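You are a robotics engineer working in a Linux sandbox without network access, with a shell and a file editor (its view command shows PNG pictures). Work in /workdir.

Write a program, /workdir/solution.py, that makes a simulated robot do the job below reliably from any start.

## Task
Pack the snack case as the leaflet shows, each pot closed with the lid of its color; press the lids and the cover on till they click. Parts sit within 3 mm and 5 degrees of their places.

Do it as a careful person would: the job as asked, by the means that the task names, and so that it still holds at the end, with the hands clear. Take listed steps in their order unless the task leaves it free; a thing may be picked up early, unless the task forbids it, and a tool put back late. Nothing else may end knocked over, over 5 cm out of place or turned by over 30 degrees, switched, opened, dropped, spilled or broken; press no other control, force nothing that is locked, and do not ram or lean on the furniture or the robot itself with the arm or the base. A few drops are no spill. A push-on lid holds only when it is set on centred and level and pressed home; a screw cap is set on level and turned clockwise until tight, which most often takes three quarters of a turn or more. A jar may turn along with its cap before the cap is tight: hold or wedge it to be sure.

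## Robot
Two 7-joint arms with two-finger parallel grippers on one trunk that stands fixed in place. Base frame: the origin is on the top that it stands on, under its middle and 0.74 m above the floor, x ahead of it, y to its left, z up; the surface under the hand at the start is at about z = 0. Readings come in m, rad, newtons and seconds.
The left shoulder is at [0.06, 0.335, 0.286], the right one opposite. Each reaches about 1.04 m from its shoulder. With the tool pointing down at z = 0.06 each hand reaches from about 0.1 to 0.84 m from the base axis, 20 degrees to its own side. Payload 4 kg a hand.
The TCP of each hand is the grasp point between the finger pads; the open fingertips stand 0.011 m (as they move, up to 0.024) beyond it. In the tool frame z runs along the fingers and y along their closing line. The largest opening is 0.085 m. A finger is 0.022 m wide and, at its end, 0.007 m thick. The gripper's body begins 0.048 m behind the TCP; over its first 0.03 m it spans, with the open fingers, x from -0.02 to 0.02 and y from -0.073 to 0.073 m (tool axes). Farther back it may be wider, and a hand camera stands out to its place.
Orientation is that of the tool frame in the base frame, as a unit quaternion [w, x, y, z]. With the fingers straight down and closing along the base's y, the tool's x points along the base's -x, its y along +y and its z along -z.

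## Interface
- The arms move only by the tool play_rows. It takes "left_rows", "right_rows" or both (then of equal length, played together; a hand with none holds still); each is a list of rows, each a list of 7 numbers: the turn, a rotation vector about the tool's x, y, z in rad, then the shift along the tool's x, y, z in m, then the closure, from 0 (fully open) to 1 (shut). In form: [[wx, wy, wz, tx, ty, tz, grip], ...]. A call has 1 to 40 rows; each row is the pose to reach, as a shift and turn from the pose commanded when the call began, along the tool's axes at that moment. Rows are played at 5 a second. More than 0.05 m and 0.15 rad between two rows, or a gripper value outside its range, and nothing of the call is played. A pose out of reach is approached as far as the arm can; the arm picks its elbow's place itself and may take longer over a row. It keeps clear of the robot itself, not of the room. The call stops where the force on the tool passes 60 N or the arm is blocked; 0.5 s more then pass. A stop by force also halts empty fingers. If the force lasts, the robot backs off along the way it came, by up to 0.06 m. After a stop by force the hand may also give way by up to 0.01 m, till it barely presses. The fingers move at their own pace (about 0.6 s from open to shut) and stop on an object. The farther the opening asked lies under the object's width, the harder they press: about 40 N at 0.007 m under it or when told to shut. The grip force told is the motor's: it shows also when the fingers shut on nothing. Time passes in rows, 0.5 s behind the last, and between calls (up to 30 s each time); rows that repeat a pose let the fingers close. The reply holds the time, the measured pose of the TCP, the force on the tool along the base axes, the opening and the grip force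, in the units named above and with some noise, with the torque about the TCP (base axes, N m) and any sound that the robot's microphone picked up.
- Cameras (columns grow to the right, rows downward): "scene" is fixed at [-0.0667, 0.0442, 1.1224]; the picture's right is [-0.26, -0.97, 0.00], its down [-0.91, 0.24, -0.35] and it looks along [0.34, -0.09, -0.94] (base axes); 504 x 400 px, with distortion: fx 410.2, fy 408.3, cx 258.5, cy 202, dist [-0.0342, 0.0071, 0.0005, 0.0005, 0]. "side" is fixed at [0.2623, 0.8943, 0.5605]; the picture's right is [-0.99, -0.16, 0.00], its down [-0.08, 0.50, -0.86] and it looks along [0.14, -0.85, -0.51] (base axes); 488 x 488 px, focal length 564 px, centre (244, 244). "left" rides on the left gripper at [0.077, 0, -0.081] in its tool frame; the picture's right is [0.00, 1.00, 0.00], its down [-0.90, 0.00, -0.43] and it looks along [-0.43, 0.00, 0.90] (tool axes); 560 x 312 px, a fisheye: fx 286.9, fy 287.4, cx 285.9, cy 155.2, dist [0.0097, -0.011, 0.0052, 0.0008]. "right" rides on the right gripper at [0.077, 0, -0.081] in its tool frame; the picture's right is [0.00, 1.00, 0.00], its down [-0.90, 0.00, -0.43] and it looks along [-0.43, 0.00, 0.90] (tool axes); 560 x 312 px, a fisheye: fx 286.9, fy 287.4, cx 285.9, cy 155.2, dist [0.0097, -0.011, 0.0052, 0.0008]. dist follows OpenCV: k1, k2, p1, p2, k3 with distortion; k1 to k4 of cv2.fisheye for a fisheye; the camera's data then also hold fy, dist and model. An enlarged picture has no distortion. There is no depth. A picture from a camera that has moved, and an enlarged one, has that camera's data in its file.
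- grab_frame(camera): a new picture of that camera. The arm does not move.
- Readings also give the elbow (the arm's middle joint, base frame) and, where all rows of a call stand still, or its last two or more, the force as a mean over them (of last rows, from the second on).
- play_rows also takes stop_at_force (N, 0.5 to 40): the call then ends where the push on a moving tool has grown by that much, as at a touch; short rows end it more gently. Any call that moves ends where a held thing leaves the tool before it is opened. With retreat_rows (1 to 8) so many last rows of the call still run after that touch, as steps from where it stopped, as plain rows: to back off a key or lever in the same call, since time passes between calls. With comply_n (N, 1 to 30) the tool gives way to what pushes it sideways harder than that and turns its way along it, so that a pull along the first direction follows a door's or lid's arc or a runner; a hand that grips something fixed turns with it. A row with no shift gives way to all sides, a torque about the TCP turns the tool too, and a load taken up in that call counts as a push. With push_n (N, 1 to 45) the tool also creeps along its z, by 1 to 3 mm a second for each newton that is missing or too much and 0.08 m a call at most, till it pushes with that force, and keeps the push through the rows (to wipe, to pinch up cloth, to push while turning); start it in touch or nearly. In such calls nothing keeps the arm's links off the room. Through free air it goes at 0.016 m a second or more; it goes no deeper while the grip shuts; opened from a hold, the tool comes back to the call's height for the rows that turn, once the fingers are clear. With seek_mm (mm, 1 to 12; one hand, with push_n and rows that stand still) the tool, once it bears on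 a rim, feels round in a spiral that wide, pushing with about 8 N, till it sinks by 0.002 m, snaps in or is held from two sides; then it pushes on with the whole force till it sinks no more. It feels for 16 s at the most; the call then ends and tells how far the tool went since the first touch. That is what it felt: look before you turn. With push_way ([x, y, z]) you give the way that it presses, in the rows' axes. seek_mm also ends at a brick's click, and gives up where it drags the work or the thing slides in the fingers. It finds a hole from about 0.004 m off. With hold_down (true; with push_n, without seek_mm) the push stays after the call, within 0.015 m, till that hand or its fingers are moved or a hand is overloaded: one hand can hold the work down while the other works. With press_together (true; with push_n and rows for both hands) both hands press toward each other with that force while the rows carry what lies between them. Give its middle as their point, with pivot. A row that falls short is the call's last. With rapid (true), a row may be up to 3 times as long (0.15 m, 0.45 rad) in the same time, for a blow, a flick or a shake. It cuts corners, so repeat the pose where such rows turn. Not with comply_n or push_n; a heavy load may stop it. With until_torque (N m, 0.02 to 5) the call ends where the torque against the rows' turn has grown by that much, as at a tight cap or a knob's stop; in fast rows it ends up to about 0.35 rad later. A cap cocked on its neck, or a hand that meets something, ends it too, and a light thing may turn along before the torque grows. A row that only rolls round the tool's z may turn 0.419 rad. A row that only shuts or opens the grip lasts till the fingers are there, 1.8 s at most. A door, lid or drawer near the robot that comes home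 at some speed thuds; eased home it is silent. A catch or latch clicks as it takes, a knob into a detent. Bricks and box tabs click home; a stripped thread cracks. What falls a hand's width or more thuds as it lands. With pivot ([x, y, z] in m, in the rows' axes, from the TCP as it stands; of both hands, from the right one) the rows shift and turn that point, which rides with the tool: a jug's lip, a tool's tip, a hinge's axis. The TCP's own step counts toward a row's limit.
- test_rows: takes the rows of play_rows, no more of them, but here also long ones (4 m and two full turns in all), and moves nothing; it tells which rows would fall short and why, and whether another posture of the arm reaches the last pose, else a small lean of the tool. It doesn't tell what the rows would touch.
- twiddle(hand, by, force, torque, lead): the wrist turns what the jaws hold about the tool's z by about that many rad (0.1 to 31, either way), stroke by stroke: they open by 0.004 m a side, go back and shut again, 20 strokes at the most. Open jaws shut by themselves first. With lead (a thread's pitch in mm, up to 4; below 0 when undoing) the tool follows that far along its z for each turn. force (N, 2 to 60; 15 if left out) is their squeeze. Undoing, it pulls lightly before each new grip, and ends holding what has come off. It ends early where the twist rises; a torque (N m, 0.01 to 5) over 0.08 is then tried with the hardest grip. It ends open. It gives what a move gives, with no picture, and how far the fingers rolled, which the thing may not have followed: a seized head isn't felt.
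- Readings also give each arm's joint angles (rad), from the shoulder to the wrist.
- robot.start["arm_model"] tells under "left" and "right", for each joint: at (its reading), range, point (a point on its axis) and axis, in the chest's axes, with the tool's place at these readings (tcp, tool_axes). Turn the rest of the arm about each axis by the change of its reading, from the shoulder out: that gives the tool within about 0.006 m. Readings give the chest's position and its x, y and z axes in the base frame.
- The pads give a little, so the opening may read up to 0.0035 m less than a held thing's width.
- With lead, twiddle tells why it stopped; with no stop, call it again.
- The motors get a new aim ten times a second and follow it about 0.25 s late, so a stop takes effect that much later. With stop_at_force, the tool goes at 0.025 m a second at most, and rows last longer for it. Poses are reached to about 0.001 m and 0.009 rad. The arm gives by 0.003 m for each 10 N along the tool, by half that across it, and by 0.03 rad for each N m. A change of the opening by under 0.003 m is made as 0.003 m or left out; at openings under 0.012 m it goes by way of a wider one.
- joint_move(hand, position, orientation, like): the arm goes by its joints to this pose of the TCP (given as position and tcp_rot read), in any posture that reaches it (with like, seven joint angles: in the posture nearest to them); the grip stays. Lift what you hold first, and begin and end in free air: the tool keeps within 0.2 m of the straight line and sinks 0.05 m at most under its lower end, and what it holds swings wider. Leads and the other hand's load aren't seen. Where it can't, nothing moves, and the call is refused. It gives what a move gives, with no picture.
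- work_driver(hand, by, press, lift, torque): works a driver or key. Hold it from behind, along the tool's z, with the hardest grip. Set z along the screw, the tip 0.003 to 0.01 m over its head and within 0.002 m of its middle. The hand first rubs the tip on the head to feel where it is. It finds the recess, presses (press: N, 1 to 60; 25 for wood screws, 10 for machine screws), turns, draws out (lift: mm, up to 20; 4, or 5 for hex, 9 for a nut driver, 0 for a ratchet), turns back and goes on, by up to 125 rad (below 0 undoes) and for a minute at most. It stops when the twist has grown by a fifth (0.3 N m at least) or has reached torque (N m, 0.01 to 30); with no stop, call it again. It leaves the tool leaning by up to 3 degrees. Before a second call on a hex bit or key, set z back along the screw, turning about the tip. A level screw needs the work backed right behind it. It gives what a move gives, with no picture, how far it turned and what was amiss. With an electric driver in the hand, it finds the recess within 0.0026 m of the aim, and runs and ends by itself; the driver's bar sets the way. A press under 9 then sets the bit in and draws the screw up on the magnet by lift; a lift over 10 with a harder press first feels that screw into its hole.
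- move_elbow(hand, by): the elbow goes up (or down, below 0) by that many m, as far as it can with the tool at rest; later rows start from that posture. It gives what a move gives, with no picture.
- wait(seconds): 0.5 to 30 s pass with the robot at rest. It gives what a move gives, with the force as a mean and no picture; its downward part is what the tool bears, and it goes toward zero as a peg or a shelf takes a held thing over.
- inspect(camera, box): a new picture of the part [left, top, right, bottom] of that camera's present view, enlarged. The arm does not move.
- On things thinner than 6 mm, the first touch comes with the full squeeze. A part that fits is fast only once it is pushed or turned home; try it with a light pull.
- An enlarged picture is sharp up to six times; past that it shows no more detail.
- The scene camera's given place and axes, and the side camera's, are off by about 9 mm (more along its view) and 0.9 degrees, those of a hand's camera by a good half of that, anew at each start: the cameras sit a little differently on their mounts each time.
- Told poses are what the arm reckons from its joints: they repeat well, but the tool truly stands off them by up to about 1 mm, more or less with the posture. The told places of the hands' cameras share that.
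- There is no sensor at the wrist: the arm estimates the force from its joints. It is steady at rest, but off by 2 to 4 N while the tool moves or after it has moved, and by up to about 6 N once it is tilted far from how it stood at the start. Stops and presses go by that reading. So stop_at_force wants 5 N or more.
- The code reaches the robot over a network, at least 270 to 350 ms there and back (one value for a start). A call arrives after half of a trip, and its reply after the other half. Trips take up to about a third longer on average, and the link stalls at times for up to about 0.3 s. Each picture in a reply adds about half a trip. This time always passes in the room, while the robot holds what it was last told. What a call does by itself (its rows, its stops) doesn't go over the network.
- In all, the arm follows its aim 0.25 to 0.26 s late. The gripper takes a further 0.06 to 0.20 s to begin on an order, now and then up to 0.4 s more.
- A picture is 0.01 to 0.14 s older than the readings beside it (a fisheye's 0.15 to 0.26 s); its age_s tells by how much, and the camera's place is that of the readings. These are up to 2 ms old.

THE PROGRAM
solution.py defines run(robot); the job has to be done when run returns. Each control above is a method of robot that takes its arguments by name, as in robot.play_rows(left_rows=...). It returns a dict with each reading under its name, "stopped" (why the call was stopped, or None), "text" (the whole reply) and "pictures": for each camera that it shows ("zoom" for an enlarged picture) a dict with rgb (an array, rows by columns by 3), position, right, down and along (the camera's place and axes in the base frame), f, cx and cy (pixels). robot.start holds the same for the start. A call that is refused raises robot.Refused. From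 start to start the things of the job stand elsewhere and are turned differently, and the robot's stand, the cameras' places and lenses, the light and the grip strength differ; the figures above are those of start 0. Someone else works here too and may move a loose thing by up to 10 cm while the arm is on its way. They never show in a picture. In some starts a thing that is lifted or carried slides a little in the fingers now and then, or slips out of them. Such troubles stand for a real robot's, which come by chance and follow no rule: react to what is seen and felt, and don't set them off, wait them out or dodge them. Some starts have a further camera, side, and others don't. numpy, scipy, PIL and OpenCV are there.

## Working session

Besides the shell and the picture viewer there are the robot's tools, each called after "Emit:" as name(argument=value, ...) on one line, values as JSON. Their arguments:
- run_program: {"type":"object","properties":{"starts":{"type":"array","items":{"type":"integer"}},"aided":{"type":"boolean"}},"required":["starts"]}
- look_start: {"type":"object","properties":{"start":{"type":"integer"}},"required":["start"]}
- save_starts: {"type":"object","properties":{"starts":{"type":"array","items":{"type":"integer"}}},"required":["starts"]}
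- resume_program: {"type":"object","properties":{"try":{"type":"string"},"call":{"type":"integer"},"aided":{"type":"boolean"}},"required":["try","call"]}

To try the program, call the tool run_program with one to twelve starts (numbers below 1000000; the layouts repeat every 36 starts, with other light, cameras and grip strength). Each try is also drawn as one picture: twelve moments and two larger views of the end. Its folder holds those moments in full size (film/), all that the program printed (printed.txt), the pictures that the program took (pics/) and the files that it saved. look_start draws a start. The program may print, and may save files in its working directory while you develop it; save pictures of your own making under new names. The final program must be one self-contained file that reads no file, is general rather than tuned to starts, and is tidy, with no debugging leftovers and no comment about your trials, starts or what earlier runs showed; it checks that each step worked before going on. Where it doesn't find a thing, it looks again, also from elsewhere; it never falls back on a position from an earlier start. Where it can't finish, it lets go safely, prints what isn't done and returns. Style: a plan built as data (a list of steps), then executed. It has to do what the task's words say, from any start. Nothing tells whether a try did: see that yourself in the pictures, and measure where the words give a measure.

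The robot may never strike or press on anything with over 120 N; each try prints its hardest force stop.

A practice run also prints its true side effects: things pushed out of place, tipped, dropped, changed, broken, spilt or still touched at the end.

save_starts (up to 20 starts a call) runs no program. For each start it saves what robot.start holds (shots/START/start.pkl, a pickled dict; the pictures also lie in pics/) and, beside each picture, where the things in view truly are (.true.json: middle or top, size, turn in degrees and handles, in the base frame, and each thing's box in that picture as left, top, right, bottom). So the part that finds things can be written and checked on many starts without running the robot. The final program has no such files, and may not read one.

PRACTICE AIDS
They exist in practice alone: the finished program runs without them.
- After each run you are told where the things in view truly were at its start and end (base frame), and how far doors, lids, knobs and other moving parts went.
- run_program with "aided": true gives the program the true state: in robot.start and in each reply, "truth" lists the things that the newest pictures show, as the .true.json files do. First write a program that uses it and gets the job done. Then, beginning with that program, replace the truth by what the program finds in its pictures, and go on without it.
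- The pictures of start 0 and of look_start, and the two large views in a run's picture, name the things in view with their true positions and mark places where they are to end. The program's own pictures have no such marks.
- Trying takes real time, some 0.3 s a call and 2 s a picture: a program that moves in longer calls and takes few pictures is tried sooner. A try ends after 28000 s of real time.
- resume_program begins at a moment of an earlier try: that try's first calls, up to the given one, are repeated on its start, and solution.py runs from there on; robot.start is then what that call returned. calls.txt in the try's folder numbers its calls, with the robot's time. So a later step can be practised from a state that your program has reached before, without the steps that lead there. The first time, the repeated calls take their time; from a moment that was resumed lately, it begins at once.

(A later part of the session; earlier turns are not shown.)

Emit:
run_program(starts=[0,3,4,9], aided=true)

```text
start 0: the program ran to its end; ended at 155 s after 58 calls; force stops 0; side effects: none; picture: runs/015_start0/film.png
truly, at the start (base frame, m): snack case middle [0.359, -0.089, 0.028], turned -87.0 degrees; long divider middle [0.296, -0.387, 0.03], turned -86.0 degrees; short divider middle [0.256, -0.389, 0.03], turned -86.0 degrees; short divider middle [0.216, -0.392, 0.03], turned -86.0 degrees; red dip pot middle [0.348, 0.2, 0.023], turned -90.0 degrees; yellow dip pot middle [0.265, 0.115, 0.023], turned -123.0 degrees; blue dip pot middle [0.421, 0.276, 0.023], turned -159.0 degrees; raisin box middle [0.159, 0.181, 0.011], turned -122.0 degrees; mini cracker pack middle [0.372, 0.428, 0.015], turned 18.0 degrees; oat bite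 pack middle [0.539, 0.4, 0.01], turned 108.0 degrees; red dip pot lid middle [0.28, 0.305, 0.011], turned 81.0 degrees; yellow dip pot lid middle [0.453, 0.2, 0.011], turned -13.0 degrees; blue dip pot lid middle [0.215, -0.169, 0.006], turned 79.0 degrees; snack case cover middle [0.404, -0.38, 0.02], turned -86.0 degrees; leaflet middle [0.635, -0.09, 0.133], turned -90.0 degrees; white tray middle [0.348, 0.2, 0.006], turned -90.0 degrees
truly, at the end (base frame, m): snack case middle [0.359, -0.089, 0.028], turned -87.0 degrees; long divider middle [0.296, -0.387, 0.03], turned -86.0 degrees; short divider middle [0.256, -0.389, 0.03], turned -86.0 degrees; short divider middle [0.216, -0.392, 0.03], turned -86.0 degrees; red dip pot middle [0.348, 0.2, 0.023], turned -90.0 degrees; yellow dip pot middle [0.264, 0.115, 0.023], turned -123.0 degrees; blue dip pot middle [0.421, 0.276, 0.023], turned -159.0 degrees; raisin box middle [0.16, 0.181, 0.011], turned -122.0 degrees; mini cracker pack middle [0.372, 0.428, 0.015], turned 18.0 degrees; oat bite pack middle [0.539, 0.399, 0.01], turned 108.0 degrees; red dip pot lid middle [0.28, 0.305, 0.011], turned 81.0 degrees; yellow dip pot lid middle [0.453, 0.2, 0.011], turned -13.0 degrees; blue dip pot lid middle [0.215, -0.169, 0.006], turned 79.0 degrees; snack case cover middle [0.404, -0.38, 0.02], turned -86.0 degrees; white tray middle [0.348, 0.2, 0.006], turned -90.0 degrees; white tray middle [0.341, -0.384, 0.012], turned -86.0 degrees
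blue pot 5 1.5mm/11.3N 1.5mm/10.9N 1.5mm/11.0N
yellow pot 7 2.4mm/18.4N 2.4mm/17.8N 2.4mm/17.7N
red pot 9 2.9mm/22.7N 2.9mm/23.0N 2.9mm/23.3N
oat bite pack 5 1.9mm/11.8N 1.9mm/11.9N 1.9mm/11.3N
cracker pack 5 3.1mm/10.0N 3.1mm/9.3N 3.1mm/9.6N
raisin box 6 0.8mm/23.0N 0.8mm/23.1N 0.8mm/22.6N

start 3: the program ran to its end; ended at 147 s after 58 calls; force stops 0; side effects: none; picture: runs/015_start3/film.png
truly, at the start (base frame, m): snack case middle [0.355, -0.04, 0.028], turned -90.0 degrees; long divider middle [0.303, -0.329, 0.03], turned -87.0 degrees; short divider middle [0.263, -0.332, 0.03], turned -87.0 degrees; short divider middle [0.223, -0.334, 0.03], turned -87.0 degrees; red dip pot middle [0.365, 0.25, 0.023], turned -88.0 degrees; yellow dip pot middle [0.102, 0.14, 0.018], turned 2.0 degrees; blue dip pot middle [0.362, 0.335, 0.023], turned -88.0 degrees; raisin box middle [0.48, 0.206, 0.016], turned 101.0 degrees; mini cracker pack middle [0.23, -0.004, 0.015], turned 96.0 degrees; oat bite pack middle [0.483, 0.438, 0.01], turned 158.0 degrees; red dip pot lid middle [0.336, 0.438, 0.006], turned 22.0 degrees; yellow dip pot lid middle [0.254, 0.356, 0.011], turned -136.0 degrees; blue dip pot lid middle [0.334, 0.174, 0.011], turned 127.0 degrees; snack case cover middle [0.411, -0.323, 0.02], turned -87.0 degrees; leaflet middle [0.641, -0.079, 0.133], turned -91.0 degrees; white tray middle [0.365, 0.25, 0.006], turned -88.0 degrees
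truly, at the end (base frame, m): snack case middle [0.355, -0.04, 0.028], turned -90.0 degrees; long divider middle [0.303, -0.329, 0.03], turned -87.0 degrees; short divider middle [0.263, -0.332, 0.03], turned -87.0 degrees; short divider middle [0.223, -0.334, 0.03], turned -87.0 degrees; red dip pot middle [0.364, 0.249, 0.023], turned -88.0 degrees; yellow dip pot middle [0.103, 0.14, 0.018], turned 3.0 degrees; blue dip pot middle [0.361, 0.335, 0.023], turned -88.0 degrees; raisin box middle [0.479, 0.206, 0.016], turned 101.0 degrees; mini cracker pack middle [0.231, -0.004, 0.015], turned 96.0 degrees; oat bite pack middle [0.482, 0.437, 0.01], turned 158.0 degrees; red dip pot lid middle [0.336, 0.438, 0.006], turned 22.0 degrees; yellow dip pot lid middle [0.254, 0.356, 0.011], turned -136.0 degrees; blue dip pot lid middle [0.334, 0.174, 0.011], turned 127.0 degrees; snack case cover middle [0.411, -0.323, 0.02], turned -87.0 degrees; white tray middle [0.365, 0.25, 0.006], turned -88.0 degrees; leaflet middle [0.641, -0.079, 0.133], turned -91.0 degrees
blue pot 6 2.1mm/9.4N 2.1mm/9.0N 2.1mm/9.3N
yellow pot 8 2.1mm/16.7N 2.1mm/16.2N 2.1mm/16.3N
red pot 11 2.7mm/21.7N 2.7mm/21.4N 2.7mm/21.3N
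oat bite pack 6 2.1mm/12.6N 2.1mm/12.4N 2.1mm/13.0N
cracker pack 7 2.7mm/13.1N 3.1mm/12.7N 3.1mm/12.5N
raisin box 9 0.7mm/27.2N 0.7mm/27.1N 0.7mm/27.1N

start 4: the program ran to its end; ended at 156 s after 58 calls; force stops 0; side effects: case crackers broken; picture: runs/015_start4/film.png
truly, at the start (base frame, m): snack case middle [0.377, -0.141, 0.028], turned -88.0 degrees; long divider middle [0.313, -0.427, 0.03], turned -92.0 degrees; short divider middle [0.273, -0.425, 0.03], turned -92.0 degrees; short divider middle [0.233, -0.424, 0.03], turned -92.0 degrees; red dip pot middle [0.345, 0.155, 0.023], turned -90.0 degrees; yellow dip pot middle [0.237, -0.065, 0.018], turned 43.0 degrees; blue dip pot middle [0.308, 0.063, 0.023], turned 80.0 degrees; raisin box middle [0.433, 0.07, 0.016], turned -85.0 degrees; mini cracker pack middle [0.513, 0.125, 0.015], turned 12.0 degrees; oat bite pack middle [0.285, 0.365, 0.01], turned -24.0 degrees; red dip pot lid middle [0.556, 0.227, 0.006], turned 86.0 degrees; yellow dip pot lid middle [0.237, 0.216, 0.011], turned -77.0 degrees; blue dip pot lid middle [0.13, 0.072, 0.006], turned -162.0 degrees; snack case cover middle [0.422, -0.43, 0.02], turned -92.0 degrees; leaflet middle [0.643, -0.178, 0.133], turned -88.0 degrees; white tray middle [0.345, 0.155, 0.006], turned -90.0 degrees
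truly, at the end (base frame, m): snack case middle [0.377, -0.141, 0.028], turned -88.0 degrees; long divider middle [0.313, -0.427, 0.03], turned -92.0 degrees; short divider middle [0.273, -0.425, 0.03], turned -92.0 degrees; short divider middle [0.233, -0.424, 0.03], turned -92.0 degrees; red dip pot middle [0.344, 0.155, 0.023], turned -90.0 degrees; yellow dip pot middle [0.237, -0.065, 0.018], turned 43.0 degrees; blue dip pot middle [0.308, 0.063, 0.023], turned 80.0 degrees; raisin box middle [0.433, 0.07, 0.016], turned -85.0 degrees; mini cracker pack middle [0.513, 0.125, 0.015], turned 12.0 degrees; oat bite pack middle [0.285, 0.365, 0.01], turned -24.0 degrees; red dip pot lid middle [0.556, 0.227, 0.006], turned 86.0 degrees; yellow dip pot lid middle [0.237, 0.216, 0.011], turned -77.0 degrees; blue dip pot lid middle [0.13, 0.072, 0.006], turned -162.0 degrees; snack case cover middle [0.422, -0.43, 0.02], turned -92.0 degrees; white tray middle [0.345, 0.155, 0.006], turned -90.0 degrees; leaflet middle [0.643, -0.178, 0.133], turned -88.0 degrees
blue pot 7 2.2mm/15.6N 2.2mm/16.1N 2.2mm/16.0N
yellow pot 10 2.6mm/26.1N 2.6mm/21.2N 2.6mm/21.1N
red pot 13 3.8mm/27.8N 3.8mm/27.5N 3.8mm/27.9N
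oat bite pack 8 3.1mm/16.1N 3.1mm/15.8N 3.1mm/15.5N
cracker pack 10 6.5mm/11.0N 6.9mm/12.0N 6.9mm/12.0N
raisin box 60 0.9mm/34.2N 0.9mm/34.6N 0.9mm/34.7N

start 9: the program ran to its end; ended at 151 s after 58 calls; force stops 0; side effects: case crackers broken; picture: runs/015_start9/film.png
truly, at the start (base frame, m): snack case middle [0.343, 0.011, 0.028], turned -90.0 degrees; long divider middle [0.308, -0.29, 0.03], turned -87.0 degrees; short divider middle [0.268, -0.292, 0.03], turned -87.0 degrees; short divider middle [0.228, -0.294, 0.03], turned -87.0 degrees; red dip pot middle [0.345, 0.305, 0.023], turned -90.0 degrees; yellow dip pot middle [0.376, 0.398, 0.023], turned -170.0 degrees; blue dip pot middle [0.502, 0.504, 0.018], turned -146.0 degrees; raisin box middle [0.181, 0.083, 0.011], turned -19.0 degrees; mini cracker pack middle [0.132, 0.179, 0.015], turned 82.0 degrees; oat bite pack middle [0.374, 0.502, 0.01], turned -53.0 degrees; red dip pot lid middle [0.541, 0.393, 0.006], turned 77.0 degrees; yellow dip pot lid middle [0.26, 0.305, 0.011], turned 90.0 degrees; blue dip pot lid middle [0.169, 0.293, 0.006], turned 53.0 degrees; snack case cover middle [0.417, -0.284, 0.02], turned -87.0 degrees; leaflet middle [0.64, 0.012, 0.133], turned -90.0 degrees; white tray middle [0.345, 0.305, 0.006], turned -90.0 degrees
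truly, at the end (base frame, m): snack case middle [0.343, 0.011, 0.028], turned -90.0 degrees; long divider middle [0.308, -0.29, 0.03], turned -87.0 degrees; short divider middle [0.268, -0.292, 0.03], turned -87.0 degrees; short divider middle [0.228, -0.294, 0.03], turned -87.0 degrees; red dip pot middle [0.345, 0.305, 0.023], turned -90.0 degrees; yellow dip pot middle [0.376, 0.398, 0.023], turned -170.0 degrees; blue dip pot middle [0.502, 0.504, 0.018], turned -146.0 degrees; raisin box middle [0.181, 0.083, 0.011], turned -19.0 degrees; mini cracker pack middle [0.132, 0.179, 0.015], turned 82.0 degrees; oat bite pack middle [0.374, 0.502, 0.01], turned -53.0 degrees; red dip pot lid middle [0.541, 0.393, 0.006], turned 77.0 degrees; yellow dip pot lid middle [0.26, 0.305, 0.011], turned 90.0 degrees; blue dip pot lid middle [0.169, 0.293, 0.006], turned 53.0 degrees; snack case cover middle [0.417, -0.284, 0.02], turned -87.0 degrees; white tray middle [0.345, 0.305, 0.006], turned -90.0 degrees; white tray middle [0.353, -0.287, 0.012], turned -87.0 degrees
blue pot 8 2.5mm/18.4N 2.5mm/17.9N 2.5mm/18.1N
yellow pot 9 3.5mm/25.7N 3.3mm/18.2N 3.3mm/17.8N
red pot 12 3.5mm/25.7N 3.5mm/25.7N 4.0mm/25.6N
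oat bite pack 10 4.0mm/24.9N 4.0mm/25.2N 4.0mm/24.9N
cracker pack 13 8.5mm/15.4N 8.5mm/16.5N 8.5mm/16.6N
raisin box 60 1.2mm/29.7N 1.2mm/29.6N 1.2mm/29.8N
```

```bash
cd /workdir && ls -la . src dev && cat src/a_base.py
```

```text
.:
total 64
drwxr-xr-x  9 agent agent  4096 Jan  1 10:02 .
drwxr-xr-x 22 root  root   4096 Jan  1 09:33 ..
drwxr-xr-x  2 agent agent  4096 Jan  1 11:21 __pycache__
drwxr-xr-x  3 agent agent  4096 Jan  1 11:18 dev
drwxr-xr-x  2 agent agent  4096 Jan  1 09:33 pics
drwxr-xr-x 33 agent agent  4096 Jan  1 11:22 runs
drwxr-xr-x 38 agent agent  4096 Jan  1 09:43 shots
-rw-r--r--  1 agent agent 25512 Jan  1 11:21 solution.py
drwxr-xr-x  2 agent agent  4096 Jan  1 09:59 src
drwxr-xr-x  3 agent agent  4096 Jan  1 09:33 start0

dev:
total 120
drwxr-xr-x 3 agent agent 4096 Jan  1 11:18 .
drwxr-xr-x 9 agent agent 4096 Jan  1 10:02 ..
-rw-r--r-- 1 agent agent 5212 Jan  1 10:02 aid1.py
-rw-r--r-- 1 agent agent 8304 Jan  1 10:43 aid2.py
-rw-r--r-- 1 agent agent  634 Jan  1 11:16 data.py
-rw-r--r-- 1 agent agent  532 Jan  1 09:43 dump.py
-rw-r--r-- 1 agent agent 1110 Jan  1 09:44 e1.py
-rw-r--r-- 1 agent agent 1279 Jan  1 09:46 e2.py
-rw-r--r-- 1 agent agent 1170 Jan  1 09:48 e3.py
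-rw-r--r-- 1 agent agent 1807 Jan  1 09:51 e4.py
-rw-r--r-- 1 agent agent 1435 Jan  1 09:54 e5.py
-rw-r--r-- 1 agent agent  914 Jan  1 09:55 grip.py
-rw-r--r-- 1 agent agent 1095 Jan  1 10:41 k1.py
-rw-r--r-- 1 agent agent 1500 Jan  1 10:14 l1.py
-rw-r--r-- 1 agent agent 1605 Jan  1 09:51 lay.py
-rw-r--r-- 1 agent agent 1049 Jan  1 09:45 leaf.py
-rw-r--r-- 1 agent agent 2117 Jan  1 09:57 m2.py
-rwxr-xr-x 1 agent agent   63 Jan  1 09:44 mk.sh
-rwxr-xr-x 1 agent agent   83 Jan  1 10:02 mk2.sh
-rw-r--r-- 1 agent agent 4483 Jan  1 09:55 mlib.py
-rw-r--r-- 1 agent agent  867 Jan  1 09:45 mont.py
-rw-r--r-- 1 agent agent 1106 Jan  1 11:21 sq.py
-rw-r--r-- 1 agent agent  890 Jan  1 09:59 t_plan.py
-rw-r--r-- 1 agent agent  588 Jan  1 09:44 truth.py
-rw-r--r-- 1 agent agent  814 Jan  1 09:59 tw.py
drwxr-xr-x 2 agent agent 4096 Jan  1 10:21 view

src:
total 40
drwxr-xr-x 2 agent agent  4096 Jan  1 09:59 .
drwxr-xr-x 9 agent agent  4096 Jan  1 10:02 ..
-rw-r--r-- 1 agent agent  5120 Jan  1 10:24 a_base.py
-rw-r--r-- 1 agent agent 13906 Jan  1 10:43 c_arm.py
-rw-r--r-- 1 agent agent  4566 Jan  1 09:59 d_grasp.py
"""Pack the snack case as its leaflet shows.

The plan is a list of steps.  For each step a part is found by its colours, measured
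by fitting its outline in the hand cameras, gripped, measured again in the fingers,
set into its seat by feel, and checked in a last picture.

Poses are 4 x 4 matrices in the base frame.  A thing's origin is the middle of its
underside, with x along its long side.  Lengths are in metres, angles in radians.
"""
import itertools
import math
from dataclasses import dataclass, field

import cv2
import numpy as np
from scipy import ndimage
from scipy.spatial.transform import Rotation

# ---------------------------------------------------------------------------------
# The things and the plan
# ---------------------------------------------------------------------------------


@dataclass(frozen=True)
class Thing:
    name: str
    kind: str
    size: tuple
    colour: str


CASE = Thing("snack case", "case", (0.246, 0.166, 0.056), "teal")
TRAY = Thing("white tray", "tray", (0.28, 0.28, 0.012), "white")
LEAFLET = Thing("leaflet", "leaflet", (0.42, 0.193, 0.265), "white")
COVER = Thing("cover", "cover", (0.253, 0.173, 0.030), "teal")
LONG_DIVIDER = Thing("long divider", "divider", (0.238, 0.003, 0.042), "orange")
SHORT_DIVIDERS = [Thing(f"{order} short divider", "divider", (0.158, 0.003, 0.042), "orange")
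                  for order in ("first", "second")]
POTS = {colour: Thing(f"{colour} pot", "pot", (0.042, 0.042, 0.036), colour)
        for colour in ("blue", "yellow", "red")}
LIDS = {colour: Thing(f"{colour} lid", "lid", (0.049, 0.049, 0.011), colour) for colour in POTS}
OAT_BITE = Thing("oat bite pack", "pack", (0.054, 0.030, 0.020), "brown")
CRACKERS = Thing("cracker pack", "pack", (0.046, 0.042, 0.030), "green")
RAISINS = Thing("raisin box", "pack", (0.050, 0.036, 0.022), "purple")
DIVIDERS = [LONG_DIVIDER, *SHORT_DIVIDERS]
SMALL_THINGS = [*POTS.values(), *LIDS.values(), OAT_BITE, CRACKERS, RAISINS]

FLOOR = 0.006        # inside of the case
TRAY_FLOOR = 0.005
RACK_FLOOR = 0.009
CELL = 0.08
LID_SEAT = 0.029     # underside of a closed lid over the underside of its pot
COVER_SEAT = 0.048   # underside of the closed cover over the underside of the case
HANDLE = (0.060, 0.016, 0.018)


@dataclass(frozen=True)
class Step:
    """Put a thing on its support: x runs to the robot's right, y away from the label."""
    thing: Thing
    support: Thing
    seat: tuple
    turn: float = 0.0
    clicks: bool = False


PLAN = [
    Step(LONG_DIVIDER, CASE, (0, 0, FLOOR)),
    Step(SHORT_DIVIDERS[0], CASE, (-CELL / 2, 0, FLOOR), math.pi / 2),
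    Step(SHORT_DIVIDERS[1], CASE, (CELL / 2, 0, FLOOR), math.pi / 2),
    Step(POTS["blue"], CASE, (CELL, CELL / 2, FLOOR)),
    Step(POTS["yellow"], CASE, (0, -CELL / 2, FLOOR)),
    Step(POTS["red"], CASE, (-CELL, CELL / 2, FLOOR)),
    Step(LIDS["blue"], POTS["blue"], (0, 0, LID_SEAT), clicks=True),
    Step(LIDS["yellow"], POTS["yellow"], (0, 0, LID_SEAT), clicks=True),
    Step(LIDS["red"], POTS["red"], (0, 0, LID_SEAT), clicks=True),
    Step(OAT_BITE, CASE, (CELL, -CELL / 2, FLOOR)),
    Step(CRACKERS, CASE, (0, CELL / 2, FLOOR)),
    Step(RAISINS, CASE, (-CELL, -CELL / 2, FLOOR)),
    Step(COVER, CASE, (0, 0, COVER_SEAT), clicks=True),
]


class Setback(Exception):
    """A move or a check went wrong; the step may be tried again."""


# ---------------------------------------------------------------------------------
# Poses
# ---------------------------------------------------------------------------------

UP = np.array([0.0, 0.0, 1.0])


def pose(position=(0, 0, 0), turn=(0, 0, 0)):
    """A pose from a position and a rotation vector."""
    matrix = np.eye(4)
    matrix[:3, :3] = cv2.Rodrigues(np.asarray(turn, float))[0]
    matrix[:3, 3] = position
    return matrix


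def upright(position, yaw=0.0):
    return pose(position, (0, 0, yaw))


def tool_pose(position, yaw=0.0, lean=0.0):
    """Fingers down, the camera trailing the heading `yaw`; a lean over 0 raises the camera."""
    return upright(position, yaw) @ pose(turn=(0, math.pi + lean, 0))


def tool_angles(tool):
    """The yaw and lean of a tool pose."""
    return math.atan2(-tool[0, 1], tool[1, 1]), math.atan2(tool[2, 0], -tool[2, 2])


def shifted(matrix, shift):
    return pose(shift) @ matrix


def inverse(matrix):
    return np.linalg.inv(matrix)


def apply(matrix, points):
    """Points moved by a pose, or by each of a stack of poses."""
    return np.asarray(points) @ np.swapaxes(matrix[..., :3, :3], -1, -2) + matrix[..., None, :3, 3]


def yaw_of(matrix):
    return math.atan2(matrix[1, 0], matrix[0, 0])


def tilt_of(matrix):
    return math.acos(np.clip(matrix[2, 2], -1, 1))


def turn_of(matrix):
    return Rotation.from_matrix(matrix[:3, :3]).as_rotvec()


def wrap(angle, period=2 * math.pi):
    return (angle + period / 2) % period - period / 2


def distance(one, other):
    """The level distance between two poses."""
    return float(np.linalg.norm(one[:2, 3] - other[:2, 3]))


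def unit(vectors):
    return vectors / np.maximum(np.linalg.norm(vectors, axis=-1, keepdims=True), 1e-12)
```

```bash
cd /workdir && cat src/c_arm.py
```

```text
# ---------------------------------------------------------------------------------
# Clearance and reach
# ---------------------------------------------------------------------------------

FULL_OPENING = 0.085
PAD_HALF_WIDTH = 0.011
UPPER_ARM, FOREARM, WRIST_TO_TCP = 0.4208, 0.3143, 0.3095
SHOULDERS = {"left": np.array([0.06, 0.335, 0.286]), "right": np.array([0.06, -0.335, 0.286])}


def prism(x=0.0, y=0.0, half=(0.0, 0.0), radius=0.0, top=0.0, slope=0.0):
    """An upright solid with rounded corners; its top may rise along its y."""
    return [x, y, 0.0, *half, radius, top, slope]


ROBOT_SOLIDS = [
    prism(radius=0.045, top=0.05),
    prism(-0.008, 0, (0.082, 0.020), 0.004, 0.106),
    prism(-0.06, 0, (0.06, 0.0), 0.018, 0.33, 0.0),
    prism(0.06, 0.335, radius=0.048, top=0.35),
    prism(0.06, -0.335, radius=0.048, top=0.35),
]


def solids_of(thing, where):
    """The prisms that a thing fills, in the base frame."""
    half_x, half_y, height = thing.size[0] / 2, thing.size[1] / 2, thing.size[2]
    if thing.kind in ("case", "tray"):
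        wall = 0.0015 if thing.kind == "case" else 0.003
        solids = [prism(0, side * (half_y - wall), (half_x, wall), top=height) for side in (-1, 1)]
        solids += [prism(side * (half_x - wall), 0, (wall, half_y), top=height) for side in (-1, 1)]
    elif thing.kind == "leaflet":
        solids = [prism(half=(half_x, half_y), top=height / 2 + 0.004, slope=height / half_y / 2),
                  prism(0, half_y + 0.5, (2.0, 0.5), top=2.0)]
    elif thing.kind == "cover":
        solids = [prism(half=(half_x, half_y), top=height - HANDLE[2]),
                  prism(half=(HANDLE[0] / 2, HANDLE[1] / 2), top=height)]
    elif thing.kind in ("pot", "lid"):
        solids = [prism(radius=half_x, top=height)]
    else:
        solids = [prism(half=(half_x, half_y), top=height)]
    solids = np.array(solids)
    level = upright(where[:3, 3], yaw_of(where))
    solids[:, :2] = apply(level, solids[:, :3])[:, :2]
    solids[:, 2] = yaw_of(where)
    solids[:, 6] += where[2, 3]
    return solids


def clearance(balls, tools, solids):
    """For each tool pose, the least gap between its balls (x, y, z, radius) and the solids."""
    points = apply(np.asarray(tools), balls[:, :3])
    gaps = np.full(len(points), 1.0)
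    low, high = points.min((0, 1)) - 0.08, points.max((0, 1)) + 0.08
    for x, y, yaw, half_x, half_y, radius, top, slope in solids:
        span = math.hypot(half_x, half_y) + radius
        if not (low[0] - span < x < high[0] + span and low[1] - span < y < high[1] + span):
            continue
        dx, dy = points[..., 0] - x, points[..., 1] - y
        along = dx * math.cos(yaw) + dy * math.sin(yaw)
        across = dy * math.cos(yaw) - dx * math.sin(yaw)
        out_x, out_y = np.abs(along) - half_x, np.abs(across) - half_y
        beside = (np.hypot(np.maximum(out_x, 0), np.maximum(out_y, 0))
                  + np.minimum(np.maximum(out_x, out_y), 0) - radius)
        above = (points[..., 2] - top - slope * across) / math.hypot(1, slope)
        gap = np.maximum(beside, above) if slope else np.where(
            (beside > 0) & (above > 0), np.hypot(beside, above), np.maximum(beside, above))
        gaps = np.minimum(gaps, (gap - balls[:, 3]).min(-1))
    return gaps


def tip_reach(opening):
    """How far the fingertips stand beyond the TCP; they swing on a four-bar linkage."""
    return math.sqrt(0.0575 ** 2 - (0.037 - (FULL_OPENING - opening) / 2) ** 2) - 0.033


def hand_balls(opening):
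    """Balls (x, y, z, radius in the tool frame) that trace the outside of a hand."""
    inner, tip = opening / 2, tip_reach(opening)
    finger = [(inner + 0.002, tip - 0.002, 0.009), (inner + 0.005, tip - 0.002, 0.009),
              (inner + 0.005, tip - 0.012, 0.009), (inner + 0.005, tip - 0.024, 0.009),
              (inner + 0.005, tip - 0.035, 0.009), (inner + 0.011, tip - 0.009, 0.005),
              (inner + 0.011, tip - 0.022, 0.005), (inner + 0.011, tip - 0.035, 0.005)]
    finger += [(inner + out, tip - 0.033 - out / 2, 0.012) for out in np.arange(0.014, 0.03, 0.003)]
    finger += [(y, z, 0.011) for y, z in np.linspace((inner + 0.03, tip - 0.052), (0.066, -0.072), 5)]
    balls = [(along * x, side * y, z, 0.002)
             for y, z, x in finger for side in (-1, 1) for along in (-1, -0.5, 0, 0.5, 1)]
    balls += [(0, side * 0.018, z, 0.022) for side in (-1, 0, 1) for z in (-0.068, -0.085)]
    balls += [(0, 0, -z, 0.044) for z in np.arange(0.125, 0.3, 0.035)] + [(0, 0, -WRIST_TO_TCP, 0.06)]
    balls += [(-0.042, 0, -0.09, 0.022), (-0.042, 0, -0.11, 0.022), (0.078, 0, -0.095, 0.026)]
    balls += [(0.058, y, -0.15, 0.028) for y in (-0.025, 0, 0.025)]
    return np.array(balls)


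def load_balls(thing, grip):
    """Balls that trace the underside of a thing held with the pose `grip` in the tool frame."""
    counts = [max(2, round(side / 0.015)) for side in thing.size[:2]]
    grid = itertools.product(*[np.linspace(-side / 2, side / 2, count)
                               for side, count in zip(thing.size, counts)], [0.0])
    points = apply(grip, np.array(list(grid)))
    return np.c_[points, np.full(len(points), 0.002)]


def posture(hand, tools):
    """The reach to spare, and the twist of the camera from facing the elbow, with the elbow up."""
    tools = np.asarray(tools)
    pointing = tools[:, :3, 2]
    wrist = tools[:, :3, 3] - WRIST_TO_TCP * pointing - SHOULDERS[hand]
    span = np.linalg.norm(wrist, axis=1)
    line = unit(wrist)
    ahead = (UPPER_ARM ** 2 - FOREARM ** 2 + span ** 2) / (2 * span)
    rise = np.sqrt(np.maximum(UPPER_ARM ** 2 - ahead ** 2, 0))
    elbow = ahead[:, None] * line + rise[:, None] * unit(UP - line[:, 2:] * line)
    forearm = unit(wrist - elbow)
    aligned = np.sum(forearm * pointing, axis=1)
    back = unit(aligned[:, None] * pointing - forearm)
    twist = np.arctan2(np.sum(back * tools[:, :3, 1], axis=1), np.sum(back * tools[:, :3, 0], axis=1))
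    bend = np.arccos(np.clip(aligned, -1, 1))
    outward = -np.sum(back[:, :2] * unit(wrist[:, :2]), axis=1)
    elbow_out = np.sum(elbow[:, :2] * unit(wrist[:, :2]), axis=1)
    spare = np.min([span - 0.248, 0.728 - span, np.linalg.norm(wrist[:, :2], axis=1) - 0.12,
                    elbow_out - 0.03, (bend - 0.25) / 4, (2.0 - bend) / 4, outward / 4], axis=0)
    return spare, twist % (2 * math.pi)


# ---------------------------------------------------------------------------------
# Moving the arms
# ---------------------------------------------------------------------------------

DEAD_TWIST = 0.12    # the last joint's ends lie this near to a twist of 0 and of a full turn
TRAVEL_GAP = 0.008


class Arm:
    """One arm: its readings, and checked moves of its tool."""

    def __init__(self, robot, hand):
        self.robot, self.hand = robot, hand
        self.reply = robot.start
        self.aim = self.tool
        self.opening = min(self.width, FULL_OPENING)
        self.load = None
        self.grip = None
        side = 1 if hand == "left" else -1
        self.rest = tool_pose((0.25, side * 0.68, 0.25), -side * math.pi / 2)

    def read(self, name):
        return self.reply[f"{self.hand}_{name}"]

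    @property
    def tool(self):
        w, x, y, z = self.read("tcp_rot")
        return pose(self.read("position"), Rotation.from_quat([x, y, z, w]).as_rotvec())

    @property
    def width(self):
        return self.read("grip_width")

    @property
    def twist(self):
        """The twist as `posture` has it, on the turn that the last joint is on."""
        joint = self.read("joint angles")[6]
        rough = math.pi - joint if self.hand == "left" else math.pi + joint
        return rough + wrap(posture(self.hand, [self.tool])[1][0] - rough)

    def rows(self, tools):
        """Tool poses as rows, with the turn running on past half a circle."""
        closure = float(np.clip(1 - self.opening / FULL_OPENING, 0, 1))
        rows, last = [], np.zeros(3)
        for relative in inverse(self.aim) @ np.asarray(tools):
            turn = turn_of(relative)
            last = min(turn, turn - 2 * math.pi * unit(turn), key=lambda way: np.linalg.norm(way - last))
            rows.append([*last.tolist(), *relative[:3, 3].tolist(), closure])
        return {f"{self.hand}_rows": rows}

    def play(self, tools, **options):
        """Play tool poses as rows, 40 to a call; tells whether all of them were played."""
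        for first in range(0, len(tools), 40):
            part = tools[first:first + 40]
            self.reply = self.robot.play_rows(**self.rows(part), **options)
            self.aim = self.tool
            if self.reply["stopped"] or "out of reach" in self.reply["text"]:
                return False
            error = inverse(self.tool) @ part[-1]
            if np.linalg.norm(error[:3, 3]) < 0.002 and "push_n" not in options:
                self.aim = self.tool @ pose(error[:3, 3] / 2, turn_of(error) / 2)
        return True

    def can_follow(self, path):
        """Ask the robot whether it could follow a path from where it is."""
        rows = paced([self.tool, *path], 0.06, 0.35)
        picks = np.unique(np.linspace(0, len(rows) - 1, 40).round().astype(int))
        try:
            reply = self.robot.test_rows(**self.rows([rows[index] for index in picks]))
        except self.robot.Refused:
            return False
        return "fall short" not in reply["text"]

    def routes(self, start, twist, goal, solids, balls):
        """Clear paths in reach, the shortest first, each with the twist that it ends on."""
        (yaw, lean), (goal_yaw, goal_lean) = tool_angles(start), tool_angles(goal)
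        end_twist = posture(self.hand, [goal])[1][0]
        heading = [math.atan2(*(apply(end, [[0, 0, -WRIST_TO_TCP]])[0] - SHOULDERS[self.hand])[1::-1])
                   for end in (start, goal)]
        rough = end_twist - twist + heading[1] - heading[0]
        turn = rough + wrap(goal_yaw - yaw - rough)
        chord = goal[:3, 3] - start[:3, 3]
        aside = unit(np.cross(chord, UP)) if distance(start, goal) > 0.01 else np.array([1.0, 0, 0])
        top = max(start[2, 3], goal[2, 3])
        shapes = sorted(itertools.product((0, 0.05, 0.11, 0.18), (0, 0.06, -0.06, 0.13, -0.13, 0.22, -0.22)),
                        key=lambda shape: 2 * shape[0] + abs(shape[1]))
        need = min(TRAVEL_GAP, clearance(balls, [start, goal], solids).min() - 0.001)
        least = min(0.0, posture(self.hand, [start])[0][0] - 0.002)
        for (lift, bulge), level in itertools.product(shapes, (False, True)):
            if lift and not level:
                continue
            ends = [end[:3, 3] + level * UP * (top + lift - end[2, 3]) for end in (start, goal)]
            path = [tool_pose(ends[0] + share * (ends[1] - ends[0]) + aside * bulge * math.sin(math.pi * share),
                              yaw + share * turn, lean + share * (goal_lean - lean))
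                    for share in np.linspace(0, 1, 21)] + [goal]
            spare, twists = posture(self.hand, [start, *path])
            twists = np.unwrap(twists)
            twists += twist - twists[0]
            inside = max(math.pi - DEAD_TWIST, abs(twist - math.pi) + 0.1)
            if (spare.min() >= least and np.abs(twists - math.pi).max() <= inside
                    and clearance(balls, path, solids).min() >= need):
                yield path, twists[-1]

    def balls(self):
        balls = hand_balls(max(self.opening, self.width))
        return balls if self.load is None else np.vstack([balls, load_balls(self.load, self.grip)])

    def route(self, goal, solids, then=()):
        """A path to the goal that the robot confirms, with the poses `then` after it; or None."""
        for path, _ in itertools.islice(self.routes(self.tool, self.twist, goal, solids, self.balls()), 4):
            if self.can_follow([*path, *then]):
                return path
        return None

    def follow(self, path):
        step, turn = (0.045, 0.14) if self.load is None else (0.03, 0.12)
        if not self.play(paced([self.tool, *path], step, turn, eased=True) + [path[-1]]):
            raise Setback(f"the {self.hand} arm was held up on its way")

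    def travel(self, goal, solids):
        path = self.route(goal, solids)
        if path is None:
            raise Setback(f"the {self.hand} arm has no clear way")
        self.follow(path)

    def glide(self, goal, step=0.02, **options):
        """Go straight to the goal; tells whether the tool got there."""
        return self.play(paced([self.tool, goal], step, 0.1), **options)

    def settle(self, goal):
        """Take up what the joints left of the way to the goal."""
        for _ in range(3):
            error = inverse(self.tool) @ goal
            if np.linalg.norm(error[:3, 3]) < 0.0003 and np.linalg.norm(turn_of(error)) < 0.003:
                break
            self.play(paced([self.tool, goal], 0.01, 0.05) + [goal])

    def set_opening(self, opening):
        self.opening = opening
        self.play([self.tool] * 2)


def paced(path, step, turn, eased=False):
    """Rows along a path that lie at most `step` and `turn` apart."""
    path = np.asarray(path)
    turns = Rotation.from_matrix(np.swapaxes(path[:-1, :3, :3], 1, 2) @ path[1:, :3, :3]).as_rotvec()
    shifts = np.diff(path[:, :3, 3], axis=0)
    efforts = np.maximum(np.linalg.norm(shifts, axis=1) / step, np.linalg.norm(turns, axis=1) / turn)
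    marks = np.r_[0, np.cumsum(efforts + 1e-9)]
    paces = np.ones(math.ceil(marks[-1]))
    if eased:
        paces = np.r_[0.3, 0.7, paces[1:], 0.7, 0.3]
    rows = []
    for mark in np.cumsum(paces) / paces.sum() * marks[-1]:
        leg = min(np.searchsorted(marks, mark) - 1, len(shifts) - 1)
        share = (mark - marks[leg]) / (marks[leg + 1] - marks[leg])
        rows.append(shifted(path[leg] @ pose(turn=turns[leg] * share), shifts[leg] * share))
    return rows
```

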